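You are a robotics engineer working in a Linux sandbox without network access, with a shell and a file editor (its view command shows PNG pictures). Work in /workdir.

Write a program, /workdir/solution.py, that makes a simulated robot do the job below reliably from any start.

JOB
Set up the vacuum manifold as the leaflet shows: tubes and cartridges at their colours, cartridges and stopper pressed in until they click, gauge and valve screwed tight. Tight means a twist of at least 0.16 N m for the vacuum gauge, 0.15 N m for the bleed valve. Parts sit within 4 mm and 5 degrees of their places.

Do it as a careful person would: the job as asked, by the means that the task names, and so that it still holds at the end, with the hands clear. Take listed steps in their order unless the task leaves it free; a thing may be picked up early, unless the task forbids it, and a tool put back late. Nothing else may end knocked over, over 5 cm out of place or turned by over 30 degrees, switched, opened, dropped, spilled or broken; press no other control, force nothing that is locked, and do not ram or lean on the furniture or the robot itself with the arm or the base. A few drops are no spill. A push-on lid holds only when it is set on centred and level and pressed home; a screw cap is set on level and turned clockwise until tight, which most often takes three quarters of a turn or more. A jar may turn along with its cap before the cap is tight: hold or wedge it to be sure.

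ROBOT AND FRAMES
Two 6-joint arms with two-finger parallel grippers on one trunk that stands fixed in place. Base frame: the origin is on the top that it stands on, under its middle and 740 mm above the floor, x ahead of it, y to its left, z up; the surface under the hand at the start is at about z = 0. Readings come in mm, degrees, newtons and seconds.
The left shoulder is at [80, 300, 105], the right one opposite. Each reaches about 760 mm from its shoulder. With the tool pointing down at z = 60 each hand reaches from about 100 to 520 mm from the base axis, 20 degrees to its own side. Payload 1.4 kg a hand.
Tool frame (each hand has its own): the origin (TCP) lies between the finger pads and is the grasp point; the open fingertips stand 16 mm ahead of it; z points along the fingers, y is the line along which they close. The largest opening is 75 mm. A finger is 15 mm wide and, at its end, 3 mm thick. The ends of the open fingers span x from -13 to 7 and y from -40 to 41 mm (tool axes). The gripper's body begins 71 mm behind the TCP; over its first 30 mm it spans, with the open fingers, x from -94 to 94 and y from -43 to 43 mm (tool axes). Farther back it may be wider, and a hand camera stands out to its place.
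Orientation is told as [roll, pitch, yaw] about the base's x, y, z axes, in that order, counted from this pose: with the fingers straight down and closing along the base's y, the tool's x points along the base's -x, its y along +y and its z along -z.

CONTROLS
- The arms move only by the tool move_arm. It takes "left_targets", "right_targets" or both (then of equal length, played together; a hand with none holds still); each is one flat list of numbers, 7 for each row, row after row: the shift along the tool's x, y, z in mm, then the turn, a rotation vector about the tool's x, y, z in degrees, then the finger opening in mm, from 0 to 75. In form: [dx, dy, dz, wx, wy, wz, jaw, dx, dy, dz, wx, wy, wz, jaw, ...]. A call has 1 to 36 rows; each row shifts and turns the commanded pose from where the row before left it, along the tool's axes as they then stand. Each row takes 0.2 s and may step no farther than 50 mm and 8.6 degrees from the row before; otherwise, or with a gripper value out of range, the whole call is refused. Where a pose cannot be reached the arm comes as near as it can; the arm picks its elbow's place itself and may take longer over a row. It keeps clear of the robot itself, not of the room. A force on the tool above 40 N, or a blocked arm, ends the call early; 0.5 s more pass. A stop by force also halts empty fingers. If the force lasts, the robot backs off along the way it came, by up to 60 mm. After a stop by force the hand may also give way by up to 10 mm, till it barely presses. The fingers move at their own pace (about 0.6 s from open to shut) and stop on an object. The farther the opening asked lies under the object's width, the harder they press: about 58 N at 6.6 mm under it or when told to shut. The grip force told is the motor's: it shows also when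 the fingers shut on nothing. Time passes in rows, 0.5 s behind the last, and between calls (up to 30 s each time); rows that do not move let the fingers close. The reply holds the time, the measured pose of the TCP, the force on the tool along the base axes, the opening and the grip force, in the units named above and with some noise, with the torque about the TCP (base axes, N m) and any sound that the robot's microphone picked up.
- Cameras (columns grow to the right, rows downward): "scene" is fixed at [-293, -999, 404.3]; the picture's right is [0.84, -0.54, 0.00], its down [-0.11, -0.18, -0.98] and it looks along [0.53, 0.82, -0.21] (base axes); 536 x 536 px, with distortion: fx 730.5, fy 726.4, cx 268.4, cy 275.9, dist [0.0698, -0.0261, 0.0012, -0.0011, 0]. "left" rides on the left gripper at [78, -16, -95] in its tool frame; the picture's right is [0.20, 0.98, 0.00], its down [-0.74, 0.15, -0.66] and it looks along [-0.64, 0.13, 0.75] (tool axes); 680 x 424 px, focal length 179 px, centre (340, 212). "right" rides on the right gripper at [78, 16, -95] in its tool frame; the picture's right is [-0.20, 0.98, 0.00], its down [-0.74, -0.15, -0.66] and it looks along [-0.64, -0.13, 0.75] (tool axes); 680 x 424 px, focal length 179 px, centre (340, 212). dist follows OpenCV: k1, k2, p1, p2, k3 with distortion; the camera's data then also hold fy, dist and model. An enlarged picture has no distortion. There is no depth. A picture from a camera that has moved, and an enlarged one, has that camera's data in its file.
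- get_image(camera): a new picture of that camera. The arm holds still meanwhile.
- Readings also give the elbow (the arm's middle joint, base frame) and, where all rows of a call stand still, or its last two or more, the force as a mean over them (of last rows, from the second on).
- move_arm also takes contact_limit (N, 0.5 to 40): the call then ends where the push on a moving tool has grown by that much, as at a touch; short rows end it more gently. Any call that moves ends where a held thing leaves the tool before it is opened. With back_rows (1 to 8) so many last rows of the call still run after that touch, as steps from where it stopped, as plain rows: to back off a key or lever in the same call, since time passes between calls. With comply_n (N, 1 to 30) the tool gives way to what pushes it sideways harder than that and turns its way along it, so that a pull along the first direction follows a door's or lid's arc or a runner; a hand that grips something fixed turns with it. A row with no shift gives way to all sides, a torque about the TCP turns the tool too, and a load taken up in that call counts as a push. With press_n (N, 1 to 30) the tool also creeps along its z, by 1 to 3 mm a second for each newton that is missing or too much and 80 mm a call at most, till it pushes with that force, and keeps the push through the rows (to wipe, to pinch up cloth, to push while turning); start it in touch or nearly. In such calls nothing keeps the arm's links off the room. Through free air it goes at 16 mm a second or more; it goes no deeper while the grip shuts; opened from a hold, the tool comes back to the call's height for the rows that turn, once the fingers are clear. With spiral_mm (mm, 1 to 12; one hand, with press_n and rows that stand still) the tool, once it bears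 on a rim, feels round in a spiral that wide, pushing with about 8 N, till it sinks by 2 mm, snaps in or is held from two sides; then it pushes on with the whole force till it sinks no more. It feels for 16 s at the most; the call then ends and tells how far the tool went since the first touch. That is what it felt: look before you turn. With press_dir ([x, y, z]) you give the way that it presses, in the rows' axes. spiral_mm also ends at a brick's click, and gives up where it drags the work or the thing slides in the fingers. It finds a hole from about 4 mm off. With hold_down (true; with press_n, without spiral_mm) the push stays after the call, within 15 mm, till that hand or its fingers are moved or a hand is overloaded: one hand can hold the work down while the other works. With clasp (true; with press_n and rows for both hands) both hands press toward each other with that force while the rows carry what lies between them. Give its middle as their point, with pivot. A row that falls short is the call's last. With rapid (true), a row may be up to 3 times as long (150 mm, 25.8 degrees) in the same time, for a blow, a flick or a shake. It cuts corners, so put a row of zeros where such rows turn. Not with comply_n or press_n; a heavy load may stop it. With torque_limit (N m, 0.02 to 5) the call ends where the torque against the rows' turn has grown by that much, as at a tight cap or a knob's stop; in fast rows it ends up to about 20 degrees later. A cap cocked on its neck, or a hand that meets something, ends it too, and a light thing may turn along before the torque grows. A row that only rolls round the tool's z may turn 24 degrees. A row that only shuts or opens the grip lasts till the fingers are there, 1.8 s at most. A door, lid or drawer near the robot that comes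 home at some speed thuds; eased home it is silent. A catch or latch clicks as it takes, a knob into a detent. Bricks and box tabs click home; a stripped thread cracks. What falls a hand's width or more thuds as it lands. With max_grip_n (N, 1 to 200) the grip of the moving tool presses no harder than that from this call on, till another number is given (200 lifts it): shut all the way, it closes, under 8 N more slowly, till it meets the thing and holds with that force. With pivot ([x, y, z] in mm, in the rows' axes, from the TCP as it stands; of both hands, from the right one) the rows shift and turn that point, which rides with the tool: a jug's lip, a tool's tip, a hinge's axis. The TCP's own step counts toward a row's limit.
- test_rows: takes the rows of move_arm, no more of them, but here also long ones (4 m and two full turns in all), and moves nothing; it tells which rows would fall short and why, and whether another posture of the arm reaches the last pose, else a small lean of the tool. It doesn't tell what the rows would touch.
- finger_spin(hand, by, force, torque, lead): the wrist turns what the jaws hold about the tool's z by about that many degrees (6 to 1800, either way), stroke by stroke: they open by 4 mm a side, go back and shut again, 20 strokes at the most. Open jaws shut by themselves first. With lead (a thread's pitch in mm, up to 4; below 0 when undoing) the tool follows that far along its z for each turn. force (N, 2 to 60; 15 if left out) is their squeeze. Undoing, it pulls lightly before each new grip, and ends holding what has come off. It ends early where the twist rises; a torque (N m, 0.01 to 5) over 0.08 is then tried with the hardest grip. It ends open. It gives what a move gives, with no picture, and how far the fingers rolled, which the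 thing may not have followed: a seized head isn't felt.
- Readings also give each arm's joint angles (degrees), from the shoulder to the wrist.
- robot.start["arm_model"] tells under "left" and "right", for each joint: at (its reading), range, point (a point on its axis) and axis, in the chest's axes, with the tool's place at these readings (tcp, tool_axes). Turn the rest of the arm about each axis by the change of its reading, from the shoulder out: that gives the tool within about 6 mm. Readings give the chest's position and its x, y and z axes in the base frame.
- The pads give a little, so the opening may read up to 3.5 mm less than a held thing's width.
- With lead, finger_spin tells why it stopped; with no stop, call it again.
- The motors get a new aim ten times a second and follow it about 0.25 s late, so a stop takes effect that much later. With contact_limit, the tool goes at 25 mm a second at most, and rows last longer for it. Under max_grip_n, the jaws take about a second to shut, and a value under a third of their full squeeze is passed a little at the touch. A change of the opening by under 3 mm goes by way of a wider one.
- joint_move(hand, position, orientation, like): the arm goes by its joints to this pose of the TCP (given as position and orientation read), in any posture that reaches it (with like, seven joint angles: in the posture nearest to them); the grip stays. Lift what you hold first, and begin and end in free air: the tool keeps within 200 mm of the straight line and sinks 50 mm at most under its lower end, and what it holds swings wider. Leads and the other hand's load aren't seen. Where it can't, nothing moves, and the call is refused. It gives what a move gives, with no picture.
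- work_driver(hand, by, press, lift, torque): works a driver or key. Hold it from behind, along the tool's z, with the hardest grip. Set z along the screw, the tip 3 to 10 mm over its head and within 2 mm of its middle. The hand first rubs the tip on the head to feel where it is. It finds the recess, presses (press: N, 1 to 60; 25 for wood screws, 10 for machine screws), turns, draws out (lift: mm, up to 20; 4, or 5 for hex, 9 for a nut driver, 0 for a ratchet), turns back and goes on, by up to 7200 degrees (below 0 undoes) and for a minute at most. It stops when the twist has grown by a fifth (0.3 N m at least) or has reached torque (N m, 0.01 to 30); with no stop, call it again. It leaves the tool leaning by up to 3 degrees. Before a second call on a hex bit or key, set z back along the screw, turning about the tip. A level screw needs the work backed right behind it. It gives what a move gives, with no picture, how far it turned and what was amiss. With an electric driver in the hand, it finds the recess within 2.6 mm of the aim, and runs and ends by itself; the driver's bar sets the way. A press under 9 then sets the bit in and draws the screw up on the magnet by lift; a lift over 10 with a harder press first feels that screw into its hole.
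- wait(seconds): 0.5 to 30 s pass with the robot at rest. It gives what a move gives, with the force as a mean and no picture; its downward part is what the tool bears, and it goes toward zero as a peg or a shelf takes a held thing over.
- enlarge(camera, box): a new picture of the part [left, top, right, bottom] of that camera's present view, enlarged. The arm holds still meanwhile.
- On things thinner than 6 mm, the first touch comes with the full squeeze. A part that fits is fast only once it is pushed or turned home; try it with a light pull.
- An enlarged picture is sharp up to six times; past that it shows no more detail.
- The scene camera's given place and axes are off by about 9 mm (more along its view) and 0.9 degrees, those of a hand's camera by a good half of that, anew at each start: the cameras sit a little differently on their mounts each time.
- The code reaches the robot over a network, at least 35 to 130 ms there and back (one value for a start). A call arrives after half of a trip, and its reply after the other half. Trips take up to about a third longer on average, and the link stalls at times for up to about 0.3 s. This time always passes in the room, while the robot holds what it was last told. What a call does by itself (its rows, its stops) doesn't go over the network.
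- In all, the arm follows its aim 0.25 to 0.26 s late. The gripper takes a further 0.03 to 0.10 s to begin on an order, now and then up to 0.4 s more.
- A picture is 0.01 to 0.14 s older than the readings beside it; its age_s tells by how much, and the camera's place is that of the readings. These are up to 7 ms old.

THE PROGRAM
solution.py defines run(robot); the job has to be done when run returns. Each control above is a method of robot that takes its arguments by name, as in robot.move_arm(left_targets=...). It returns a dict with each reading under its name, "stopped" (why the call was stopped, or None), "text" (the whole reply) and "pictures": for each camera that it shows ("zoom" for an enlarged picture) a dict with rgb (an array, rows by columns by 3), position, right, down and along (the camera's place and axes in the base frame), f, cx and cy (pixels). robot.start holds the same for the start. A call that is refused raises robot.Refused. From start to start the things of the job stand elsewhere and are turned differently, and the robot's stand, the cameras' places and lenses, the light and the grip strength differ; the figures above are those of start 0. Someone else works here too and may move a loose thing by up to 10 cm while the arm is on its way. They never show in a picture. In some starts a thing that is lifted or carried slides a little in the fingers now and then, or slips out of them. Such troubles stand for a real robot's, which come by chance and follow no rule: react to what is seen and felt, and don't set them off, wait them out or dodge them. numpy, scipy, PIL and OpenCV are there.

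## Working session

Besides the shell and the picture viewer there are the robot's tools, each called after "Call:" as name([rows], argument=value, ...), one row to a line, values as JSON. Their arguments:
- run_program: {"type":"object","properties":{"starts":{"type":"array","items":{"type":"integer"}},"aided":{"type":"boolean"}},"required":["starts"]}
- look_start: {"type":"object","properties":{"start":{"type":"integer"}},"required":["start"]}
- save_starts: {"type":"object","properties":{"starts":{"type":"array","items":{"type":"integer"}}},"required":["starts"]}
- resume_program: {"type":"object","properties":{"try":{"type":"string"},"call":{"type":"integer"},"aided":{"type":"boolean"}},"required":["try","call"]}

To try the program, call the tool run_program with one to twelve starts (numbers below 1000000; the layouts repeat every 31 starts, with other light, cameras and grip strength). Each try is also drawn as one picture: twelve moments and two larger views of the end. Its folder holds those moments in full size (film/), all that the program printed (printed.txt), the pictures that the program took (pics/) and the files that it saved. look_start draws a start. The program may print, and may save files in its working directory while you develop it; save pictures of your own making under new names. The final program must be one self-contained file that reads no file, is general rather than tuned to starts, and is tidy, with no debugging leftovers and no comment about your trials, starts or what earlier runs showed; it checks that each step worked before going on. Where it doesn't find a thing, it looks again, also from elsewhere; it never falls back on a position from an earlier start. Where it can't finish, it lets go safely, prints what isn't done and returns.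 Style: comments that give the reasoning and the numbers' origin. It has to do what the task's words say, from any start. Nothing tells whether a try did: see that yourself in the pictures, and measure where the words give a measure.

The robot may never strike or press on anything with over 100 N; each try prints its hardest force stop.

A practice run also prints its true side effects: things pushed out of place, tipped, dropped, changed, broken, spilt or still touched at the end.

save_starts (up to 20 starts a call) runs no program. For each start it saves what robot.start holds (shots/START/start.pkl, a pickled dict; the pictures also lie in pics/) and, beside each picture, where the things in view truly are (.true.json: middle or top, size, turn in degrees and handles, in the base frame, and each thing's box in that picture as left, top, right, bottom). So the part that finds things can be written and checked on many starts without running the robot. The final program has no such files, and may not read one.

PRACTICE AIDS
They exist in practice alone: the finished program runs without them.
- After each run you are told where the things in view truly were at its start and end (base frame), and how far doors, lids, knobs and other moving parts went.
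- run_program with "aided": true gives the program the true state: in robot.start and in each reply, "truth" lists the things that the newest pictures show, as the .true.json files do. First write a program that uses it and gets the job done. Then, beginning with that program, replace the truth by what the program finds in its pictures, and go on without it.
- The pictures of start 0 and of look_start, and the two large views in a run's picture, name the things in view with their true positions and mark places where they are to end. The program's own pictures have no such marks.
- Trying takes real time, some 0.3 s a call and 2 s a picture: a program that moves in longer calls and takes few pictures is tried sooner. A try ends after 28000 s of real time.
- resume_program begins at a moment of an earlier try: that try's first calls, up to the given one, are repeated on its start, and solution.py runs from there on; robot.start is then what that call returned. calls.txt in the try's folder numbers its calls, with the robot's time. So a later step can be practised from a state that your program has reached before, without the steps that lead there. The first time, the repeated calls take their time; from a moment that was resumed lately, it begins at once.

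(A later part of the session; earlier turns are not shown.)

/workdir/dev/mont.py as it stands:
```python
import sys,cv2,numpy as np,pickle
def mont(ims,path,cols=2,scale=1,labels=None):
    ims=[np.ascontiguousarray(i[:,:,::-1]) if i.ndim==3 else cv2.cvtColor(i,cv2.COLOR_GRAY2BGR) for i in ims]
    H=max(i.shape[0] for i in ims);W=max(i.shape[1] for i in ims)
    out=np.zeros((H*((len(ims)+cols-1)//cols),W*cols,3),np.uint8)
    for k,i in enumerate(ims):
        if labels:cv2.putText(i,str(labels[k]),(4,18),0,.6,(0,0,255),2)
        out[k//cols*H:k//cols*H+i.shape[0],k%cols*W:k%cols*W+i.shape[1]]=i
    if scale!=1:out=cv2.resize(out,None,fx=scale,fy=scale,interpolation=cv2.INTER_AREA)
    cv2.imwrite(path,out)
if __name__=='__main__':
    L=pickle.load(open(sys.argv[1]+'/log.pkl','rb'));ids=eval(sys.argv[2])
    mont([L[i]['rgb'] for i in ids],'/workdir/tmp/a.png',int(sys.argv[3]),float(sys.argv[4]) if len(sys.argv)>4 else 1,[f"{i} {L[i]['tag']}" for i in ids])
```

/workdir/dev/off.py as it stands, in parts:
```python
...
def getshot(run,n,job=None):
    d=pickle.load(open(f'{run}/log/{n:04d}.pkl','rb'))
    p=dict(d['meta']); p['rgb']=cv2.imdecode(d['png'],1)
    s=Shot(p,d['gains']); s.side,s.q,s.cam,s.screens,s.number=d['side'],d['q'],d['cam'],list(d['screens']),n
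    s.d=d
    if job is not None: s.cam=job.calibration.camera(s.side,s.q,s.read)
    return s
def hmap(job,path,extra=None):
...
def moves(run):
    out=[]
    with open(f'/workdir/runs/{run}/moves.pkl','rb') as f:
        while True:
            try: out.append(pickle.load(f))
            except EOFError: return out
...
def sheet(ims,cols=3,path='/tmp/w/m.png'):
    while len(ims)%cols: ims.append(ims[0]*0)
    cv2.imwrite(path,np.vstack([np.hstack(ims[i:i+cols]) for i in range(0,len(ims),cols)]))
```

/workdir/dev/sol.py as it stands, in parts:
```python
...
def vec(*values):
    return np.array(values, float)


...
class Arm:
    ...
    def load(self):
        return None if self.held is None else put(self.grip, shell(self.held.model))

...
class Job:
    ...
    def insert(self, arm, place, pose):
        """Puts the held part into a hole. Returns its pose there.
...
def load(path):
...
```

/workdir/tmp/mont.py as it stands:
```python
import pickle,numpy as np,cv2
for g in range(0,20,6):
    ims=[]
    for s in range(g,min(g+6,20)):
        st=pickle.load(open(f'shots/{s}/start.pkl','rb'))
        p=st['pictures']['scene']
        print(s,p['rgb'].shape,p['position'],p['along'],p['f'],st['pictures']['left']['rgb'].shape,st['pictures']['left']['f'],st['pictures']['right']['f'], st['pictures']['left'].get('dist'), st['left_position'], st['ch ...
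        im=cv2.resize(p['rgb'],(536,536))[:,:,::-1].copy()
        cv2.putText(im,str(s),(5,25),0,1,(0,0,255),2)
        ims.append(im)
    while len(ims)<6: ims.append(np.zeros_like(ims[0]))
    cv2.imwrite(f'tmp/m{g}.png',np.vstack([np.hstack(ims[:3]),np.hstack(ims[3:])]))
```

Call:
run_program(starts=[5,8,12,11,0,1,2,3,9], aided=true)

```text
start 5: the program ran to its end; ended at 1975 s after 1260 calls; force stops 0; side effects: none; picture: runs/031_start5/film.png
truly, at the start (base frame, mm): collection rack middle [263.0, 102.0, 53.0], turned -6.0 degrees; manifold lid middle [346.0, 277.0, 22.0], turned -153.0 degrees; red collection tube middle [446.0, -370.0, 54.0], turned -90.0 degrees; stopcock middle [99.0, -473.0, 6.0], turned -27.0 degrees; yellow collection tube middle [446.0, -458.0, 54.0], turned -90.0 degrees; stopcock middle [169.0, -218.0, 6.0], turned 110.0 degrees; green collection tube middle [446.0, -282.0, 54.0], turned -90.0 degrees; stopcock middle [114.0, -404.0, 6.0], turned -63.0 degrees; blue collection tube middle [446.0, -414.0, 54.0], turned -90.0 degrees; stopcock middle [506.0, -311.0, 6.0], turned 33.0 degrees; purple collection tube middle [446.0, -326.0, 54.0], turned -90.0 degrees; stopcock middle [341.0, -471.0, 6.0], turned -5.0 degrees; red cartridge middle [398.0, -414.0, 42.0], turned 90.0 degrees; yellow cartridge middle [433.0, -125.0, 9.0], turned 177.0 degrees; green cartridge middle [380.0, -536.0, 9.0], turned 171.0 degrees; blue cartridge middle [398.0, -326.0, 42.0], turned 90.0 degrees
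truly, at the end (base frame, mm): collection rack middle [328.0, -90.0, 61.0], turned -90.0 degrees; manifold lid middle [328.0, -89.0, 138.0], turned -90.0 degrees; stopcock middle [309.0, -4.0, 140.0], turned -90.0 degrees; stopcock middle [309.0, -140.0, 140.0], turned -91.0 degrees; stopcock middle [309.0, -72.0, 140.0], turned -90.0 degrees; stopcock middle [308.0, -106.0, 140.0], turned -91.0 degrees; purple collection tube middle [309.0, -142.0, 61.0], turned -109.0 degrees; stopcock middle [309.0, -38.0, 140.0], turned -92.0 degrees; red cartridge middle [309.0, -4.0, 194.0], turned 159.0 degrees; yellow cartridge middle [308.0, -38.0, 194.0], turned 92.0 degrees; green cartridge middle [307.0, -72.0, 195.0], turned -63.0 degrees; blue cartridge middle [308.0, -106.0, 194.0], turned 119.0 degrees; purple cartridge middle [308.0, -140.0, 194.0], turned -90.0 degrees; port stopper middle [308.0, -174.0, 136.0], turned 81.0 degrees; vacuum gauge middle [352.0, -13.0, 150.0], turned 150.0 degrees; bleed valve middle [351.0, -165.0, 153.0], turned 59.0 degrees
CHECKPOINT found call 144 cpu 55 
553 the stopcock slipped out of the fingers
missing [('stopcock', None)] []
751 the stopper does not show where it was left
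CHECKPOINT end call 1258 cpu 252 {'move_arm': (811, 2536, 5565), 'enlarge': (420, 532, 0), 'get_image': (27, 37, 0)}
not done: [] rss 293

start 8: the program ran to its end; ended at 1622 s after 1088 calls; force stops 0; side effects: ro cross was pushed out of place; picture: runs/031_start8/film.png
truly, at the start (base frame, mm): collection rack middle [170.0, 111.0, 53.0], turned -59.0 degrees; manifold lid middle [432.0, 332.0, 22.0], turned -81.0 degrees; red collection tube middle [466.0, -301.0, 54.0], turned -94.0 degrees; stopcock middle [432.0, 26.0, 6.0], turned -99.0 degrees; yellow collection tube middle [460.0, -389.0, 54.0], turned -94.0 degrees; stopcock middle [444.0, -61.0, 6.0], turned 34.0 degrees; green collection tube middle [472.0, -213.0, 54.0], turned -94.0 degrees; stopcock middle [223.0, -65.0, 6.0], turned -49.0 degrees; blue collection tube middle [463.0, -345.0, 54.0], turned -94.0 degrees; stopcock middle [392.0, -213.0, 6.0], turned -6.0 degrees; purple collection tube middle [469.0, -257.0, 54.0], turned -94.0 degrees; stopcock middle [495.0, -162.0, 6.0], turned -118.0 degrees; red cartridge middle [327.0, -203.0, 31.0], turned 168.0 degrees; yellow cartridge middle [414.0, -151.0, 9.0], turned -92.0 degrees; green cartridge middle [412.0, -385.0, 42.0], turned 86.0 degrees; blue cartridge middle [421.0, -254.0, 42.0], turned 86.0 degrees
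truly, at the end (base frame, mm): collection rack middle [328.0, 10.0, 61.0], turned -90.0 degrees; manifold lid middle [328.0, 10.0, 138.0], turned -90.0 degrees; stopcock middle [309.0, 27.0, 140.0], turned -91.0 degrees; stopcock middle [309.0, -7.0, 140.0], turned -90.0 degrees; green collection tube middle [309.0, 27.0, 61.0], turned -39.0 degrees; stopcock middle [309.0, -41.0, 140.0], turned -90.0 degrees; blue collection tube middle [309.0, -7.0, 61.0], turned 50.0 degrees; stopcock middle [309.0, 61.0, 140.0], turned -91.0 degrees; purple collection tube middle [310.0, -41.0, 61.0], turned -21.0 degrees; stopcock middle [309.0, 95.0, 140.0], turned -89.0 degrees; red cartridge middle [309.0, 96.0, 194.0], turned -36.0 degrees; yellow cartridge middle [308.0, 61.0, 194.0], turned 99.0 degrees; green cartridge middle [309.0, 27.0, 194.0], turned 139.0 degrees; blue cartridge middle [309.0, -7.0, 194.0], turned 111.0 degrees; purple cartridge middle [309.0, -41.0, 194.0], turned 111.0 degrees; port stopper middle [309.0, -75.0, 136.0], turned 50.0 degrees
CHECKPOINT found call 140 cpu 30 
506 the stopcock does not show at its place
976 the right arm has no clear way
992 something holds the right hand back
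996 something holds the right hand back
1028 the red cartridge does not show at its place
CHECKPOINT end call 1086 cpu 198 {'move_arm': (740, 2208, 4733), 'enlarge': (333, 406, 0), 'get_image': (13, 18, 0)}
not done: [] rss 291

start 12: the program ran to its end; ended at 965 s after 638 calls; force stops 0; side effects: none; picture: runs/031_start12/film.png
truly, at the start (base frame, mm): collection rack middle [203.0, 409.0, 53.0], turned -113.0 degrees; manifold lid middle [436.0, 430.0, 22.0], turned -109.0 degrees; red collection tube middle [446.0, -170.0, 54.0], turned -90.0 degrees; stopcock middle [366.0, -366.0, 6.0], turned -49.0 degrees; yellow collection tube middle [446.0, -258.0, 54.0], turned -90.0 degrees; stopcock middle [95.0, -112.0, 6.0], turned 131.0 degrees; green collection tube middle [446.0, -82.0, 54.0], turned -90.0 degrees; stopcock middle [540.0, -202.0, 6.0], turned -151.0 degrees; blue collection tube middle [446.0, -214.0, 54.0], turned -90.0 degrees; stopcock middle [174.0, -20.0, 6.0], turned -89.0 degrees; purple collection tube middle [446.0, -126.0, 54.0], turned -90.0 degrees; stopcock middle [142.0, -339.0, 6.0], turned 56.0 degrees; red cartridge middle [398.0, -214.0, 42.0], turned 90.0 degrees; yellow cartridge middle [463.0, 7.0, 9.0], turned -47.0 degrees; green cartridge middle [398.0, -258.0, 42.0], turned 90.0 degrees; blue cartridge middle [398.0, -126.0, 42.0], turned 90.0 degrees
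truly, at the end (base frame, mm): collection rack middle [327.0, 108.0, 61.0], turned -89.0 degrees; manifold lid middle [327.0, 111.0, 138.0], turned -91.0 degrees; stopcock middle [366.0, -366.0, 6.0], turned -49.0 degrees; stopcock middle [95.0, -112.0, 6.0], turned 131.0 degrees; green collection tube middle [308.0, 125.0, 61.0], turned -59.0 degrees; stopcock middle [540.0, -202.0, 6.0], turned -151.0 degrees; stopcock middle [174.0, -20.0, 6.0], turned -89.0 degrees; stopcock middle [142.0, -339.0, 6.0], turned 56.0 degrees; red cartridge middle [398.0, -214.0, 42.0], turned 90.0 degrees; yellow cartridge middle [463.0, 7.0, 9.0], turned -47.0 degrees; green cartridge middle [398.0, -258.0, 42.0], turned 90.0 degrees; blue cartridge middle [398.0, -126.0, 42.0], turned 90.0 degrees; purple cartridge middle [398.0, -170.0, 42.0], turned 90.0 degrees; port stopper middle [237.0, -296.0, 7.0], turned 76.0 degrees; vacuum gauge middle [345.0, -115.0, 22.0], turned 98.0 degrees; bleed valve middle [350.0, 34.0, 153.0], turned 81.0 degrees
missing [('gauge', None)] []
missing [('gauge', None)] []
missing [('gauge', None)] []
CHECKPOINT found call 357 cpu 87 
stopped: a part was not found
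CHECKPOINT end call 635 cpu 112 {'move_arm': (322, 1035, 3143), 'enlarge': (280, 339, 0), 'get_image': (33, 50, 0)}
not done: ['red cartridge', 'green cartridge', 'blue cartridge', 'purple cartridge', 'yellow cartridge', 'stopcock', 'stopcock', 'stopcock', 'stopper', 'stopcock', 'stopcock', 'gauge (not found)'] rss 312

start 11: the program ran to its end; ended at 1579 s after 1064 calls; force stops 0; side effects: none; picture: runs/031_start11/film.png
truly, at the start (base frame, mm): collection rack middle [239.0, 274.0, 53.0], turned 175.0 degrees; manifold lid middle [487.0, 363.0, 22.0], turned -90.0 degrees; red collection tube middle [436.0, -281.0, 54.0], turned -90.0 degrees; stopcock middle [550.0, -281.0, 6.0], turned 144.0 degrees; yellow collection tube middle [436.0, -369.0, 54.0], turned -90.0 degrees; stopcock middle [216.0, 24.0, 6.0], turned -38.0 degrees; green collection tube middle [436.0, -193.0, 54.0], turned -90.0 degrees; stopcock middle [431.0, -52.0, 6.0], turned -85.0 degrees; blue collection tube middle [436.0, -325.0, 54.0], turned -90.0 degrees; stopcock middle [324.0, -465.0, 6.0], turned -110.0 degrees; purple collection tube middle [436.0, -237.0, 54.0], turned -90.0 degrees; stopcock middle [151.0, -215.0, 6.0], turned 80.0 degrees; red cartridge middle [388.0, -325.0, 42.0], turned 90.0 degrees; yellow cartridge middle [371.0, -139.0, 9.0], turned 111.0 degrees; green cartridge middle [411.0, -459.0, 9.0], turned -126.0 degrees; blue cartridge middle [388.0, -237.0, 42.0], turned 90.0 degrees
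truly, at the end (base frame, mm): collection rack middle [325.0, 7.0, 61.0], turned -90.0 degrees; manifold lid middle [328.0, 10.0, 138.0], turned -90.0 degrees; stopcock middle [309.0, 95.0, 140.0], turned -91.0 degrees; stopcock middle [309.0, -41.0, 140.0], turned -91.0 degrees; stopcock middle [309.0, 27.0, 140.0], turned -91.0 degrees; stopcock middle [309.0, -7.0, 140.0], turned -92.0 degrees; stopcock middle [309.0, 61.0, 140.0], turned -91.0 degrees; red cartridge middle [309.0, 95.0, 194.0], turned 150.0 degrees; yellow cartridge middle [309.0, 61.0, 194.0], turned 88.0 degrees; green cartridge middle [307.0, 27.0, 194.0], turned 88.0 degrees; blue cartridge middle [309.0, -7.0, 194.0], turned 101.0 degrees; purple cartridge middle [309.0, -41.0, 194.0], turned 140.0 degrees; port stopper middle [309.0, -75.0, 136.0], turned 64.0 degrees; vacuum gauge middle [352.0, 86.0, 150.0], turned 81.0 degrees; bleed valve middle [352.0, -66.0, 153.0], turned 150.0 degrees; fittings block middle [277.0, -270.0, 13.0], turned -90.0 degrees
CHECKPOINT found call 162 cpu 35 
570 the stopcock does not show at its place
596 the stopper was missed by the fingers
613 the stopcock slipped out of the fingers
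782 the right arm has no clear way
783 the right arm has no clear way
1050 the stopper does not show at its place
1057 the stopcock does not show at its place
CHECKPOINT end call 1062 cpu 187 {'move_arm': (705, 2081, 4726), 'enlarge': (344, 448, 0), 'get_image': (13, 22, 0)}
not done: [] rss 294

start 0: the program ran to its end; ended at 1887 s after 1288 calls; force stops 0; side effects: none; picture: runs/031_start0/film.png
truly, at the start (base frame, mm): collection rack middle [262.0, 383.0, 53.0], turned 164.0 degrees; manifold lid middle [505.0, 549.0, 22.0], turned -128.0 degrees; red collection tube middle [465.0, -123.0, 54.0], turned -88.0 degrees; stopcock middle [482.0, 124.0, 6.0], turned 168.0 degrees; yellow collection tube middle [467.0, -211.0, 54.0], turned -88.0 degrees; green collection tube middle [462.0, -35.0, 54.0], turned -88.0 degrees; stopcock middle [546.0, -252.0, 6.0], turned -108.0 degrees; blue collection tube middle [466.0, -167.0, 54.0], turned -88.0 degrees; stopcock middle [139.0, 120.0, 6.0], turned -85.0 degrees; purple collection tube middle [463.0, -79.0, 54.0], turned -88.0 degrees; stopcock middle [277.0, -309.0, 6.0], turned -55.0 degrees; red cartridge middle [418.0, -169.0, 42.0], turned 92.0 degrees; yellow cartridge middle [484.0, 32.0, 9.0], turned -110.0 degrees; green cartridge middle [369.0, -304.0, 9.0], turned -113.0 degrees; blue cartridge middle [415.0, -81.0, 42.0], turned 92.0 degrees; purple cartridge middle [417.0, -125.0, 42.0], turned 92.0 degrees
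truly, at the end (base frame, mm): collection rack middle [327.0, 157.0, 61.0], turned -90.0 degrees; manifold lid middle [328.0, 160.0, 138.0], turned -90.0 degrees; red collection tube middle [308.0, 242.0, 61.0], turned -51.0 degrees; stopcock middle [309.0, 143.0, 140.0], turned -89.0 degrees; yellow collection tube middle [307.0, 208.0, 61.0], turned -79.0 degrees; stopcock middle [309.0, 177.0, 140.0], turned -89.0 degrees; green collection tube middle [308.0, 174.0, 61.0], turned -59.0 degrees; stopcock middle [309.0, 212.0, 140.0], turned -91.0 degrees; blue collection tube middle [308.0, 140.0, 61.0], turned 32.0 degrees; stopcock middle [309.0, 109.0, 140.0], turned -89.0 degrees; purple collection tube middle [308.0, 106.0, 61.0], turned -29.0 degrees; stopcock middle [309.0, 246.0, 140.0], turned -89.0 degrees; red cartridge middle [309.0, 246.0, 194.0], turned 92.0 degrees; yellow cartridge middle [309.0, 212.0, 194.0], turned -81.0 degrees; green cartridge middle [309.0, 177.0, 194.0], turned 77.0 degrees; blue cartridge middle [309.0, 143.0, 194.0], turned 40.0 degrees
missing [('cartridge', 'blue')] []
CHECKPOINT found call 223 cpu 44 
638 the left arm cannot reach there
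768 the right arm was stopped: out of reach
1151 the yellow cartridge does not show at its place
CHECKPOINT end call 1286 cpu 221 {'move_arm': (839, 2547, 5281), 'enlarge': (424, 523, 0), 'get_image': (23, 33, 0)}
not done: [] rss 312

start 1: the program ran to its end; ended at 1716 s after 1209 calls; force stops 0; side effects: none; picture: runs/031_start1/film.png
truly, at the start (base frame, mm): collection rack middle [288.0, 434.0, 53.0], turned 108.0 degrees; manifold lid middle [453.0, 384.0, 22.0], turned -86.0 degrees; red collection tube middle [497.0, -148.0, 54.0], turned -87.0 degrees; stopcock middle [140.0, 101.0, 6.0], turned 93.0 degrees; yellow collection tube middle [501.0, -235.0, 54.0], turned -87.0 degrees; stopcock middle [461.0, 157.0, 6.0], turned 125.0 degrees; green collection tube middle [493.0, -60.0, 54.0], turned -87.0 degrees; stopcock middle [524.0, -324.0, 6.0], turned 64.0 degrees; blue collection tube middle [499.0, -191.0, 54.0], turned -87.0 degrees; stopcock middle [135.0, -186.0, 6.0], turned -40.0 degrees; purple collection tube middle [495.0, -104.0, 54.0], turned -87.0 degrees; stopcock middle [214.0, 96.0, 6.0], turned 44.0 degrees; red cartridge middle [451.0, -194.0, 42.0], turned 93.0 degrees; yellow cartridge middle [419.0, 18.0, 9.0], turned -179.0 degrees; green cartridge middle [379.0, -294.0, 9.0], turned -89.0 degrees; blue cartridge middle [447.0, -106.0, 42.0], turned 93.0 degrees
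truly, at the end (base frame, mm): collection rack middle [327.0, 108.0, 61.0], turned -89.0 degrees; manifold lid middle [328.0, 111.0, 138.0], turned -90.0 degrees; stopcock middle [310.0, 60.0, 140.0], turned -90.0 degrees; stopcock middle [309.0, 162.0, 140.0], turned -90.0 degrees; stopcock middle [309.0, 196.0, 140.0], turned -88.0 degrees; stopcock middle [310.0, 128.0, 140.0], turned -89.0 degrees; stopcock middle [309.0, 94.0, 140.0], turned -90.0 degrees; red cartridge middle [310.0, 196.0, 194.0], turned 149.0 degrees; yellow cartridge middle [308.0, 161.0, 194.0], turned 103.0 degrees; green cartridge middle [309.0, 128.0, 194.0], turned 87.0 degrees; blue cartridge middle [309.0, 94.0, 194.0], turned 110.0 degrees; purple cartridge middle [310.0, 60.0, 194.0], turned 140.0 degrees; port stopper middle [309.0, 26.0, 136.0], turned 111.0 degrees; vacuum gauge middle [352.0, 187.0, 150.0], turned 50.0 degrees; bleed valve middle [352.0, 35.0, 153.0], turned 29.0 degrees; rotor cross middle [327.0, -515.0, 17.0], turned -86.0 degrees
CHECKPOINT found call 135 cpu 26 
551 the left arm was stopped on its way: out of reach
830 the stopper does not go into its hole
905 the left arm was stopped on its way: out of reach
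940 the left arm was stopped: out of reach
989 the stopcock does not show at its place
CHECKPOINT end call 1207 cpu 181 {'move_arm': (843, 2501, 4968), 'enlarge': (351, 441, 0), 'get_image': (13, 21, 0)}
not done: [] rss 290

start 2: the program ran to its end; ended at 1576 s after 1067 calls; force stops 0; side effects: none; picture: runs/031_start2/film.png
truly, at the start (base frame, mm): collection rack middle [235.0, 253.0, 53.0], turned -83.0 degrees; manifold lid middle [427.0, 267.0, 22.0], turned 72.0 degrees; red collection tube middle [446.0, -270.0, 54.0], turned -90.0 degrees; stopcock middle [506.0, -125.0, 6.0], turned 15.0 degrees; yellow collection tube middle [446.0, -358.0, 54.0], turned -90.0 degrees; stopcock middle [226.0, -42.0, 6.0], turned -176.0 degrees; green collection tube middle [446.0, -182.0, 54.0], turned -90.0 degrees; stopcock middle [148.0, -85.0, 6.0], turned 75.0 degrees; blue collection tube middle [446.0, -314.0, 54.0], turned -90.0 degrees; stopcock middle [221.0, 81.0, 6.0], turned 167.0 degrees; purple collection tube middle [446.0, -226.0, 54.0], turned -90.0 degrees; stopcock middle [418.0, 25.0, 6.0], turned -50.0 degrees; red cartridge middle [398.0, -314.0, 42.0], turned 90.0 degrees; yellow cartridge middle [379.0, -140.0, 9.0], turned -120.0 degrees; green cartridge middle [483.0, -410.0, 9.0], turned 118.0 degrees; blue cartridge middle [398.0, -226.0, 42.0], turned 90.0 degrees
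truly, at the end (base frame, mm): collection rack middle [328.0, 9.0, 61.0], turned -90.0 degrees; manifold lid middle [328.0, 9.0, 138.0], turned -90.0 degrees; stopcock middle [309.0, 94.0, 140.0], turned -90.0 degrees; stopcock middle [309.0, 60.0, 140.0], turned -87.0 degrees; stopcock middle [309.0, -8.0, 140.0], turned -92.0 degrees; stopcock middle [309.0, -42.0, 140.0], turned -90.0 degrees; purple collection tube middle [310.0, -42.0, 61.0], turned -29.0 degrees; stopcock middle [309.0, 26.0, 140.0], turned -89.0 degrees; red cartridge middle [309.0, 94.0, 194.0], turned 159.0 degrees; yellow cartridge middle [308.0, 60.0, 194.0], turned 168.0 degrees; green cartridge middle [307.0, 26.0, 195.0], turned -168.0 degrees; blue cartridge middle [309.0, -8.0, 194.0], turned 91.0 degrees; purple cartridge middle [309.0, -43.0, 194.0], turned 160.0 degrees; port stopper middle [309.0, -76.0, 136.0], turned -157.0 degrees; vacuum gauge middle [352.0, 85.0, 150.0], turned 60.0 degrees; bleed valve middle [352.0, -67.0, 153.0], turned 31.0 degrees
CHECKPOINT found call 140 cpu 27 
981 the green cartridge does not show at its place
CHECKPOINT end call 1065 cpu 180 {'move_arm': (724, 2169, 4645), 'enlarge': (328, 405, 0), 'get_image': (13, 20, 0)}
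not done: [] rss 293

start 3: the program ran to its end; ended at 1894 s after 1380 calls; force stops 0; side effects: vm cartridge2 is still touched; picture: runs/031_start3/film.png
truly, at the start (base frame, mm): collection rack middle [187.0, 524.0, 53.0], turned -135.0 degrees; manifold lid middle [404.0, 504.0, 22.0], turned -97.0 degrees; red collection tube middle [487.0, 14.0, 54.0], turned -95.0 degrees; stopcock middle [476.0, 272.0, 6.0], turned 158.0 degrees; yellow collection tube middle [479.0, -73.0, 54.0], turned -95.0 degrees; stopcock middle [113.0, 77.0, 6.0], turned -130.0 degrees; green collection tube middle [495.0, 102.0, 54.0], turned -95.0 degrees; stopcock middle [586.0, -144.0, 6.0], turned 44.0 degrees; blue collection tube middle [483.0, -29.0, 54.0], turned -95.0 degrees; purple collection tube middle [491.0, 58.0, 54.0], turned -95.0 degrees; stopcock middle [489.0, -168.0, 6.0], turned 14.0 degrees; red cartridge middle [362.0, -119.0, 9.0], turned -26.0 degrees; yellow cartridge middle [353.0, 22.0, 9.0], turned 163.0 degrees; green cartridge middle [352.0, -250.0, 9.0], turned 141.0 degrees; blue cartridge middle [444.0, 63.0, 42.0], turned 85.0 degrees; purple cartridge middle [382.0, 54.0, 9.0], turned 22.0 degrees
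truly, at the end (base frame, mm): collection rack middle [329.0, 210.0, 61.0], turned -90.0 degrees; manifold lid middle [328.0, 210.0, 138.0], turned -90.0 degrees; red collection tube middle [309.0, 295.0, 61.0], turned -169.0 degrees; stopcock middle [309.0, 261.0, 140.0], turned -85.0 degrees; yellow collection tube middle [309.0, 261.0, 61.0], turned -60.0 degrees; stopcock middle [309.0, 227.0, 140.0], turned -91.0 degrees; green collection tube middle [310.0, 227.0, 61.0], turned -31.0 degrees; stopcock middle [309.0, 295.0, 140.0], turned -89.0 degrees; blue collection tube middle [309.0, 193.0, 61.0], turned 32.0 degrees; stopcock middle [309.0, 193.0, 140.0], turned -89.0 degrees; purple collection tube middle [310.0, 159.0, 61.0], turned -100.0 degrees; stopcock middle [309.0, 159.0, 140.0], turned -90.0 degrees; red cartridge middle [308.0, 296.0, 194.0], turned 84.0 degrees; yellow cartridge middle [308.0, 260.0, 194.0], turned 63.0 degrees; green cartridge middle [220.0, -461.0, 285.0], turned 48.0 degrees; blue cartridge middle [309.0, 193.0, 194.0], turned 30.0 degrees
CHECKPOINT found call 136 cpu 27 
910 the stopper does not go into its hole
949 the stopcock does not show at its place
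960 the stopcock does not show at its place
1043 the yellow cartridge does not show where it was left
1095 the red cartridge does not show where it was left
1161 the green cartridge slipped out of the fingers
missing [('cartridge', 'green')] []
missing [('cartridge', 'green')] []
missing [('cartridge', 'green')] []
stopped: a part was not found
CHECKPOINT end call 1378 cpu 205 {'move_arm': (869, 2656, 5592), 'enlarge': (466, 529, 0), 'get_image': (43, 53, 0)}
not done: ['green cartridge (not found)'] rss 307

start 9: the program ran to its end; ended at 1813 s after 1163 calls; force stops 0; side effects: none; picture: runs/031_start9/film.png
truly, at the start (base frame, mm): collection rack middle [210.0, 521.0, 53.0], turned -90.0 degrees; manifold lid middle [478.0, 547.0, 22.0], turned -167.0 degrees; red collection tube middle [494.0, -68.0, 54.0], turned -94.0 degrees; stopcock middle [209.0, 344.0, 6.0], turned 81.0 degrees; yellow collection tube middle [488.0, -156.0, 54.0], turned -94.0 degrees; stopcock middle [461.0, 176.0, 6.0], turned 134.0 degrees; green collection tube middle [501.0, 19.0, 54.0], turned -94.0 degrees; stopcock middle [111.0, -189.0, 6.0], turned -151.0 degrees; blue collection tube middle [491.0, -112.0, 54.0], turned -94.0 degrees; stopcock middle [176.0, 24.0, 6.0], turned -121.0 degrees; purple collection tube middle [497.0, -25.0, 54.0], turned -94.0 degrees; stopcock middle [448.0, 123.0, 6.0], turned -135.0 degrees; red cartridge middle [443.0, -109.0, 42.0], turned 86.0 degrees; yellow cartridge middle [420.0, 23.0, 9.0], turned -3.0 degrees; green cartridge middle [366.0, -239.0, 9.0], turned 39.0 degrees; blue cartridge middle [450.0, -21.0, 42.0], turned 86.0 degrees
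truly, at the end (base frame, mm): collection rack middle [328.0, 207.0, 61.0], turned -90.0 degrees; manifold lid middle [328.0, 209.0, 138.0], turned -90.0 degrees; stopcock middle [309.0, 192.0, 140.0], turned -89.0 degrees; stopcock middle [309.0, 226.0, 140.0], turned -86.0 degrees; green collection tube middle [309.0, 225.0, 61.0], turned -60.0 degrees; stopcock middle [309.0, 260.0, 140.0], turned -89.0 degrees; stopcock middle [309.0, 295.0, 140.0], turned -90.0 degrees; purple collection tube middle [308.0, 156.0, 61.0], turned -79.0 degrees; stopcock middle [309.0, 159.0, 140.0], turned -90.0 degrees; red cartridge middle [308.0, 295.0, 194.0], turned 110.0 degrees; yellow cartridge middle [309.0, 260.0, 194.0], turned 152.0 degrees; green cartridge middle [309.0, 226.0, 194.0], turned 103.0 degrees; blue cartridge middle [309.0, 192.0, 194.0], turned 50.0 degrees; purple cartridge middle [307.0, 158.0, 195.0], turned -59.0 degrees; port stopper middle [309.0, 124.0, 136.0], turned 105.0 degrees; vacuum gauge middle [352.0, 285.0, 150.0], turned 139.0 degrees
CHECKPOINT found call 151 cpu 32 
777 the right arm was stopped: out of reach
786 the left arm was stopped: out of reach
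791 the right arm was stopped: out of reach
930 the stopcock does not show at its place
CHECKPOINT end call 1161 cpu 261 {'move_arm': (799, 2380, 4867), 'enlarge': (349, 472, 0), 'get_image': (13, 21, 0)}
not done: [] rss 291
```

```bash
cd /workdir; cat dev/say.py; python3 dev/say.py 031_start3 1135 1175 | cut -c1-260 | head -90
```

```text
import sys,re
out=[];last=False
for l in open(f'/workdir/runs/{sys.argv[1]}/say.txt'):
    l=l.rstrip(); n=int(re.match(r'\[(\d+)\]',l).group(1))
    if len(sys.argv)>2 and n<int(sys.argv[2]): continue
    if len(sys.argv)>3 and n>int(sys.argv[3]): break
    if ' step ' in l:
        s=re.sub(r'\s+',' ',l.split('step')[1]).replace('[ ','[').replace(' ]',']')
        if last: out[-1]+=s
        else: out.append(f'[{n}] steps'+s)
        last=True
    else: out.append(re.sub(r' +',' ',l)[:260]); last=False
print('\n'.join(out))
[1135] fit 337 held purple cartridge g0.77 n117 p0.00 [310.2 157.1 177.6]
[1135] grip changed [-0.1 0. -0. ] [ 0.1 -0.2 0.2] t 0.0 tip [-0.2 0. -0. ]
[1136] fit 338 lid g0.99 n268 p0.00 [332.4 207.8 114.5]
[1136] residual 4.1
[1137] steps [-1.3 1.1 0.1] [0.4 0.3 0.3]
[1139] fit 339 held purple cartridge g0.81 n117 p0.00 [312.4 157.3 170.6]
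[1139] grip changed [-0.1 0. -0.1] [ 0.1 -0.1 0.2] t 0.0 tip [-0.2 0. -0.1]
[1139] fit 339 aim lid g0.97 n132 p0.00 [332.4 207.9 114.8]
[1139] aim changed [ 0.7 0.5 -0.1]
[1139] fit 339 aim stopcock g0.00 n0 p0.00 [313.5 156.9 112.9]
[1139] socket changed [ 0.2 0.2 -0.9]
[1140] steps [-0.4 -1.1 -0.1] [-0.4 0.5 0.4] [1.1 0.2 1.4]
[1143] push 2 [3. 0.8 0.8] [ 0.4 -1.5 6. ] False
[1144] push 3 [3.6 2.2 0.5] [-0.3 0.5 8. ] False
[1145] [1601s l ] F [-4.1 -3.8 12.6] T [0.02, 0.15, 0.03] e [10.1 3. 16.4] [ 1. -5.7 0.4] w 14.4 heard: snap
[1145] push 4.5 [ 4.2 3. -0.2] [-4.1 -3.8 12.6] True
[1146] steps [4. 1. 1.4]
[1149] fit 340 lid g0.99 n347 p0.00 [331.9 206.8 115.1]
[1149] residual 1.7
[1150] fit 341 purple cartridge g0.88 n137 p0.00 [312.7 156.6 154.7]
[1150] moved by [-0.7 -0.4 -0.1] tilt 1.5
[1150] left purple cartridge [-0.8 -0.4 -0.1]
[1150] CHECKPOINT c1150
[1150] plan green cartridge 21.3 hops 2 right slant 83 w 15.5 24.5 first 0.5
[1150] plan green cartridge 21.3 hops 2 right slant 83 w 15.5 24.5 first 0.5
[1154] fit 342 green cartridge g0.90 n304 p1.00 [ 329.5 -283.4 8.2]
[1154] moved by [-2.2 -0.8 0.6] tilt 0.8
[1155] steps [0.7 1.2 -0.4] [-0.2 -0.2 0.6] [-0.7 0.1 1.4] [0.2 -0.5 -0.6] [0.2 0.3 -0.1]
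[1160] closed 14.5 of 15.5 grip 32.9
[1161] TROUBLE the green cartridge slipped out of the fingers
```

```bash
cd /workdir; python3 dev/say.py 031_start8 960 1060 | cut -c1-240 | head -130
```

```text
[960] fit 296 held yellow cartridge g0.89 n127 p0.00 [160.1 83. 19.2]
[960] grip changed [-2.3 0.1 -0.5] [ 0.2 -0.8 0.5] t 0.0 tip [-0.2 1.3 2.5]
[962] fit 297 held yellow cartridge g0.85 n127 p0.00 [302.8 58.5 177.2]
[962] grip changed [-0.2 0.1 -0. ] [ 0. -0.3 0.1] t 0.0 tip [-0.3 0. -0.1]
[963] fit 298 lid g1.00 n242 p0.00 [323.4 6. 114.4]
[963] residual 7.0
[963] anew lid [ 1.6 -1.6 -0.4]
[964] steps [-0. -1. -1.2] [0.7 -0.4 1.7]
[966] fit 299 held yellow cartridge g0.89 n127 p0.00 [305.5 56.3 171.1]
[966] grip changed [-0.3 0. 0.6] [-0.1 0.1 -0.1] t 0.0 tip [ 0.3 -0.1 -0.6]
[966] fit 299 aim lid g1.00 n107 p0.00 [323.5 6.1 114.3]
[966] aim changed [ 0.1 0.1 -0.3]
[966] fit 299 aim stopcock g0.88 n16 p0.00 [305.8 57.4 113.2]
[966] socket changed [ 0.5 -0.2 -0. ]
[967] steps [-0.6 0.4 -0.3] [0.1 0.4 0.7] [1.7 0.6 2.5]
[970] push 2 [2.9 1. 1. ] [-2.2 4.5 8.7] False
[971] [1450s r ] F [-2. 2.9 11.1] T [-0.08, 0.16, 0.02] e [ 7. 1.7 16.1] [ 1.5 -4.8 -0.8] w 14.5 heard: snap
[971] push 3 [ 3.7 0.7 -0.5] [-2. 2.9 11.1] True
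[972] steps [3.6 0.5 3.6]
[975] fit 300 lid g0.88 n327 p0.00 [321.8 7.4 115. ]
[975] residual 4.1
[976] fit 301 yellow cartridge g0.88 n157 p0.00 [303.5 58.6 154.1]
[976] moved by [-1. 0.5 -0.3] tilt 2.7
[976] left yellow cartridge [-2. 1.1 -0.1]
[976] CHECKPOINT c976
[976] plan red cartridge 16.2 hops 2 right slant 138 w 15.5 24.5 first 1.9
[976] TROUBLE the right arm has no clear way
[977] CHECKPOINT c977
[977] plan red cartridge 17.7 hops 2 right slant -105 w 15.5 24.5 first 2.0
[980] fit 302 red cartridge g0.86 n309 p0.98 [ 308.2 -243.7 31.7]
[980] moved by [-0.8 -0.4 -0.4] tilt 0.5
[981] steps [0.1 -0.9 -0.5] [-0.9 0.2 -0.1] [0.4 -0.5 0.1] [0.4 -0.1 0.2] [0.5 -0.1 0.2]
[986] closed 14.7 of 15.5 grip 37.0
[988] fit 303 held red cartridge g0.95 n222 p0.00 [ 309.2 -244.6 41.1]
[988] grip changed [ 1. -0. 0.5] [-0.1 -0.5 0.5] t 1.0 tip [-0. 1.2 0.2]
[989] steps [1.9 0.4 -1.7]
[990] command off [10.1 16.2 -6.7]
[991] fit 304 held red cartridge g0.93 n228 p0.00 [ 204.5 -426.6 33. ]
[991] grip changed [0.1 0.1 0.4] [-0. -5.5 0.3] t 1.0 tip [-0.1 -0.2 3.1] SLIP
[992] steps [-8. 14.8 11.7]
[992] TROUBLE something holds the right hand back
[993] command off [11. -8.9 -3.6]
[994] fit 305 held red cartridge g0.95 n201 p0.00 [ 208.6 -421.1 31.4]
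[994] grip changed [ 0.3 -0. 0.6] [ 0.1 -5.7 -0.1] t 0.9 tip [-0.2 0.6 3.2] SLIP
[995] steps [-10.2 -4.9 9.9] [-11.1 -4.2 12.1]
[996] TROUBLE something holds the right hand back
[999] fit 306 held red cartridge g0.96 n237 p0.00 [ 157.5 -436.3 3.7]
[999] grip changed [ 0. -0.1 -0.2] [ 0.1 25. -0.3] t 1.0 tip [ 3.8 2.4 -14.8] SLIP
[1000] steps [3.8 -2.8 -2.7] [1.2 0. 0.4] [-1. 1.1 -0.1] [-0.5 1. -0.]
[1006] fit 307 red cartridge g0.97 n323 p1.00 [ 149.3 -435.2 7.3]
[1006] moved by [ 0.3 -0.3 -0.3] tilt 0.3
[1006] left red cartridge [-0.2 0.7 -0. ]
[1006] CHECKPOINT c1006
[1006] plan red cartridge 14.8 hops 2 right slant 75 w 15.5 24.5 first 0.5
[1008] fit 308 red cartridge g0.91 n265 p1.00 [ 147.3 -435. 8. ]
[1008] moved by [-2. 0.2 0.8] tilt 1.3
[1009] steps [2.5 -0.5 -1.7] [1.4 -0.1 -0.3] [-0.1 -0.1 0.] [-0. -0.3 0.3] [0.2 0.4 0.4]
[1014] closed 14.7 of 15.5 grip 36.4
[1016] fit 309 held red cartridge g0.93 n138 p0.00 [ 150.1 -436.9 18.8]
[1016] grip changed [ 0.1 -0.2 -0.4] [ 0.1 -0.5 -0.4] t 1.0 tip [ 0.3 -0.3 0.1]
[1018] fit 310 held red cartridge g0.93 n134 p0.00 [ 167.2 -236.1 18.8]
[1018] grip changed [-0.1 0.2 0.1] [-0.1 0.1 0.7] t 1.0 tip [-0.7 0.2 -0. ]
[1019] steps [2.1 -1.7 -1.3] [1.5 -0.6 -0.7] [-0.3 -0.4 -0.1] [-0.1 -0.7 -0.4]
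[1025] fit 311 red cartridge g0.93 n270 p1.00 [ 164.5 -234.8 8.3]
[1025] moved by [-0.8 -0.2 1.1] tilt 1.3
[1025] left red cartridge [-0.8 -0.9 1. ]
[1025] CHECKPOINT c1025
[1025] plan red cartridge 7.8 hops 1 left slant -42 w 15.5 24.5 first 0.5
[1028] fit 312 red cartridge g0.69 n223 p0.17 [ 163.7 -232.2 6.9]
[1028] TROUBLE the red cartridge does not show at its place
[1031] fit 313 red cartridge g0.86 n320 p1.00 [ 165.3 -232.9 7.7]
[1031] moved by [ 0.8 1.9 -0.5] tilt 0.7
[1031] CHECKPOINT c1031
[1031] plan red cartridge 10.3 hops 1 left slant -42 w 15.5 24.5 first 3.0
[1034] fit 314 red cartridge g0.72 n222 p0.33 [ 163.7 -232.4 7. ]
[1034] moved by [-1.6 0.6 -0.7] tilt 0.2
[1035] steps [-0.2 0.2 -0.1] [-0.4 0.1 0.1] [-0.1 0.4 0.1] [-0.3 -0. 0.] [-0. -0.3 0.3]
[1040] closed 14.5 of 15.5 grip 37.2
[1042] fit 315 held red cartridge g0.63 n126 p0.00 [ 165.1 -233.8 19.7]
[1042] grip changed [0.3 0.1 0.1] [ 0.1 -0.1 0.2] t 0.0 tip [-0. 0.2 -0.2]
[1044] fit 316 held red cartridge g0.78 n127 p0.00 [304.9 91.2 178.6]
[1044] grip changed [-0. -0.1 0.1] [ 0. -0.2 0. ] t 0.0 tip [ 0.1 0.1 -0.1]
[1045] fit 317 lid g1.00 n190 p0.00 [321.2 6.8 114.8]
[1045] residual 1.8
[1046] steps [-0.4 -0.8 1.3] [0. -0.6 -0.8]
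[1048] fit 318 held red cartridge g0.81 n128 p0.00 [304.8 92.4 169.3]
[1048] grip changed [-0. -0. 0.] [-0. -0.2 -0. ] t 0.0 tip [ 0. 0.1 -0. ]
[1048] fit 318 aim lid g0.93 n55 p0.00 [322.7 7.8 114.8]
[1048] aim changed [0.5 0.9 0.1]
[1048] fit 318 aim stopcock g0.00 n0 p0.00 [304.7 93. 112.8]
[1048] socket changed [ 0. -0.1 -1. ]
[1049] steps [-0.4 -0.1 -1.] [0.1 0.1 -0.4] [0.5 -0.4 1.3]
[1052] push 2 [ 0. -1.6 1.3] [0. 1.3 4.7] False
[1053] push 3 [-0.4 -2. 0.5] [-1.8 -0.5 5. ] False
[1054] [1598s l ] F [-1.8 0.4 11.2] T [0.1, 0.0, 0.02] e [ 2.1 -9.8 17.2] [-5.5 -1.1 -0.5] w 14.5 heard: snap
[1054] push 4.5 [-0.5 -2.2 -0.7] [-1.8 0.4 11.2] True
[1055] steps [-0.3 -1.7 1.5]
[1058] fit 319 lid g0.96 n265 p0.00 [323. 7.1 115. ]
[1058] residual 3.0
[1059] fit 320 red cartridge g0.71 n216 p0.17 [305. 93.2 154.9]
[1059] moved by [0.1 0. 0.1] tilt 1.1
[1059] left red cartridge [0.2 0.1 0.1]
[1059] CHECKPOINT cartridge
```

```bash
cd /workdir; sed -n '1159,1164p' runs/031_start3/calls.txt | cut -c1-400; python3 - <<'EOF'
import sys; sys.path.insert(0,'/workdir/dev')
from off import *
for run,a,b in(('031_start3',1159,1164),('031_start5',551,555),('031_start11',611,615)):
    for m in moves(run):
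        if a<=m['call']<=b: print(run,m['call'],m['side'],m['held'],m['width'],m['stopped'],m['options'],m['read'][:3,3],m['force'])
EOF
python3 dev/say.py 031_start3 1160 1200 | cut -c1-260 | head -20;  python3 dev/say.py 031_start5 535 600 | cut -c1-260 | head -50
```

```text
1159 1634.7 s move_arm
1160 1636.4 s move_arm
1161 1637.4 s move_arm
1162 1639.0 s move_arm
1163 1639.0 s enlarge
1164 1642.4 s move_arm
031_start3 1159 -1 None 24.4 None {} [ 350.3 -250.3   17.4] [1.8 0.7 2.1]
031_start3 1160 -1 None 14.5 None {'max_grip_n': 40} [ 349.9 -250.6   17.2] [-3.6 -1.2  0.8]
031_start3 1161 -1 cartridge 15.1 None {} [ 350.7 -249.7   29.4] [ 1.1  0.4 -2.6]
031_start3 1162 -1 None 14.5 None {} [ 354.2 -246.6   67.7] [-0.1 -0.3 -3.8]
031_start3 1164 -1 None 14.5 None {} [ 390.2 -209.3  237.4] [ 1.1  0.7 -0.5]
031_start5 551 -1 stopcock 16.2 None {} [ 190.9 -188.4   25.8] [0.6 0.2 1.8]
031_start5 552 -1 stopcock 16.2 None {} [ 191.8 -188.    24.3] [1.  1.1 1.1]
031_start5 553 -1 stopcock 5.1 stopped in row 1 (right hand): the held thing left the tool; the commanded pose is now the measured one {} [ 191.7 -188.9   21.9] [ 0.1 -0.4 -0.2]
031_start5 554 -1 None 5.1 None {} [ 190.2 -186.7   60.7] [ 0.1 -0.9 -2.2]
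031_start5 555 -1 None 5.1 None {} [ 276.4 -177.   191.3] [ 0.   0.1 -0.8]
031_start11 611 -1 None 9.9 None {'max_grip_n': 30} [ 133.1 -192.7   21.9] [-0.5 -1.1  4.2]
031_start11 612 -1 stopcock 9.9 None {} [ 133.8 -192.    35.5] [-0.4  0.5 -1.6]
031_start11 613 -1 stopcock 0.0 stopped in row 9 (right hand): the held thing left the tool; the commanded pose is now the measured one {} [ 150.2 -193.6  116.6] [-2.9 -3.2 -1.8]
031_start11 614 -1 None 0.0 None {} [ 150.  -191.2  136.2] [-1.  -2.  -3.1]
[1160] closed 14.5 of 15.5 grip 32.9
[1161] TROUBLE the green cartridge slipped out of the fingers
[1198] fit 369 block g1.00 n264 p0.00 [280.7 -72.1 0.9]
[536] fit 178 lid g0.90 n478 p0.00 [311.3 -90.5 115. ]
[536] residual 3.5
[537] fit 179 valve g0.90 n149 p1.00 [ 334.6 -166.9 122.1]
[537] moved by [-0.3 0.3 -0.9] tilt 0.6
[537] left valve [-0.4 0.5 -0.9]
[537] CHECKPOINT screws
[537] plan stopcock 10.5 hops 2 right slant 0 w 0 32.0 first 3.0
[539] lever [ 3.2 -1.8] yaw 112.1
[539] fit 180 stopcock g0.93 n226 p0.98 [ 129.2 -227.4 7.1]
[539] moved by [-1.9 1. 0.3] tilt 0.3
[540] steps [0.8 0. -0.1] [0.7 -0.2 -0.2] [-0.7 1.1 -0.5] [-0.4 0.5 -0.2] [0.2 0.2 0.6]
[545] closed 16.5 of 0 grip 29.1
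[547] steps [1.1 -0.1 -2.3] [-0.3 -0.7 -0.8] [-0.2 -0.3 0.1] [-0.1 -0.4 -0.9] [0.8 0. 0.6]
[553] [922s r ] F [ 0.1 -0.4 -0.2] T [0.04, 0.04, 0.03] e [ 0.5 -1.5 0.3] [ 0. -0.2 -0.2] w 5.1 stopped in row 1 (right hand): the held thing left the tool; the commanded pose is now the measured one
[553] TROUBLE the stopcock slipped out of the fingers
[558] seed white [ 272. -197. 10.] 1
[559] fit 183 ('stopcock', None) g0.29 n198 p0.16 [ 268.6 -155.2 6.5]
[559] fit 183 ('stopcock', None) g0.36 n126 p0.00 [ 277.7 -194.4 6.4]
[561] fit 184 ('stopcock', None) g0.05 n160 p0.40 [ 233. -270.5 6.1]
[561] fit 184 ('stopcock', None) g0.24 n133 p0.00 [ 265.4 -191.5 6.5]
[561] fit 183 propped ('stopcock', None) g0.32 n381 p0.29 [ 262.7 -177.8 46.3]
[561] fit 184 propped ('stopcock', None) g0.32 n381 p0.29 [ 262.7 -177.8 46.3]
[593] fit 206 stand g0.96 n516 p0.00 [ 406.5 -371.9 0.4]
[594] fit 207 block g0.99 n277 p0.00 [ 260. -370.6 1.5]
[600] fit 211 lid g0.96 n357 p0.00 [311.6 -90. 115. ]
```

```bash
cd /workdir; python3 - <<'EOF'
import sys; sys.path.insert(0,'/workdir/dev')
from off import *
job=load('/workdir/runs/031_start8/found.pkl')[0]
hmap(job,'/tmp/w/h.png',[vec(204,-426,0),vec(150,-436,0)])
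im=cv2.imread('/tmp/w/h.png'); 
ims=[cv2.resize(im[100:650,500:1400],(680,424))]
for n in (303,304,305):
    ims.append(np.ascontiguousarray(getshot('/workdir/runs/031_start8',n).rgb[...,::-1]))
sheet([cv2.resize(i,(680,424)) for i in ims],2)
for m in moves('031_start8'):
    if 987<=m['call']<=1000: print(m['call'],m['side'],m['held'],m['stopped'],m['read'][:3,3],(m['read']-m['command'])[:3,3],m['read'][:3,2].round(2).tolist(),m['force'],m['q'])
EOF
```

```text
987 -1 cartridge None [ 329.1 -208.6   50.2] [ 2.  -2.2 -4.5] [-0.16, 0.3, -0.94] [-1.4 -0.6 -5.9] [  0.1   9.5 116.8  63.5  72.5 103.9]
989 -1 cartridge None [ 330.5 -211.2   50.7] [ 2.4  0.4 -1.7] [-0.16, 0.29, -0.94] [-1.3  0.2 -3.6] [ -0.1   9.4 116.6  63.4  73.1 103.1]
990 -1 cartridge None [ 181.5 -427.7   41.7] [-7.6 16.6  8.7] [-0.31, 0.03, -0.95] [ 9.7  5.8 20.3] [-32.5   6.2 123.5  66.5  98.  -26.6]
992 -1 cartridge None [ 182.  -427.4   40.5] [-7.8 16.5 12.3] [-0.41, 0.04, -0.91] [ 7.1  5.1 22.6] [-30.6  12.1 120.4  70.  100.  -25.4]
993 -1 cartridge None [ 187.3 -418.2   39.8] [-10.1  -6.    8.7] [-0.44, -0.11, -0.89] [ 1.7 -3.5  3.1] [-24.3  11.6 122.1  68.4 106.2 -12. ]
995 -1 cartridge None [ 188.1 -417.8   38. ] [-9.9 -5.7 11.8] [-0.53, -0.09, -0.84] [-3.7 -0.1 11.7] [-23.6  17.5 118.9  71.8 107.5  -9.3]
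996 -1 cartridge None [ 187.2 -417.1   36.3] [-19.5  -9.2  22.8] [-0.54, -0.1, -0.84] [ 6.7 -4.3 20.2] [-23.4  17.8 119.2  71.5 107.5  -9.1]
997 -1 cartridge None [ 181.5 -426.5   42.9] [ 3.6 -1.9 -3.1] [0.37, 0.22, -0.9] [0.3 1.4 1.7] [-80.6  -7.8 139.8  58.1  66.5  55.2]
998 -1 cartridge None [ 180.6 -429.9   30.6] [ 3.9 -2.6 -2.6] [0.39, 0.22, -0.89] [0.5 1.  1.6] [-82.6  -6.  142.1  54.6  65.7  58.7]
1000 -1 cartridge None [ 187.4 -428.1   31.6] [ 3.4 -2.6 -2.1] [0.08, -0.03, -1.0] [ 0.9 -1.6 -1.2] [-62.4 -21.2 144.   53.5  86.5  82.4]
```

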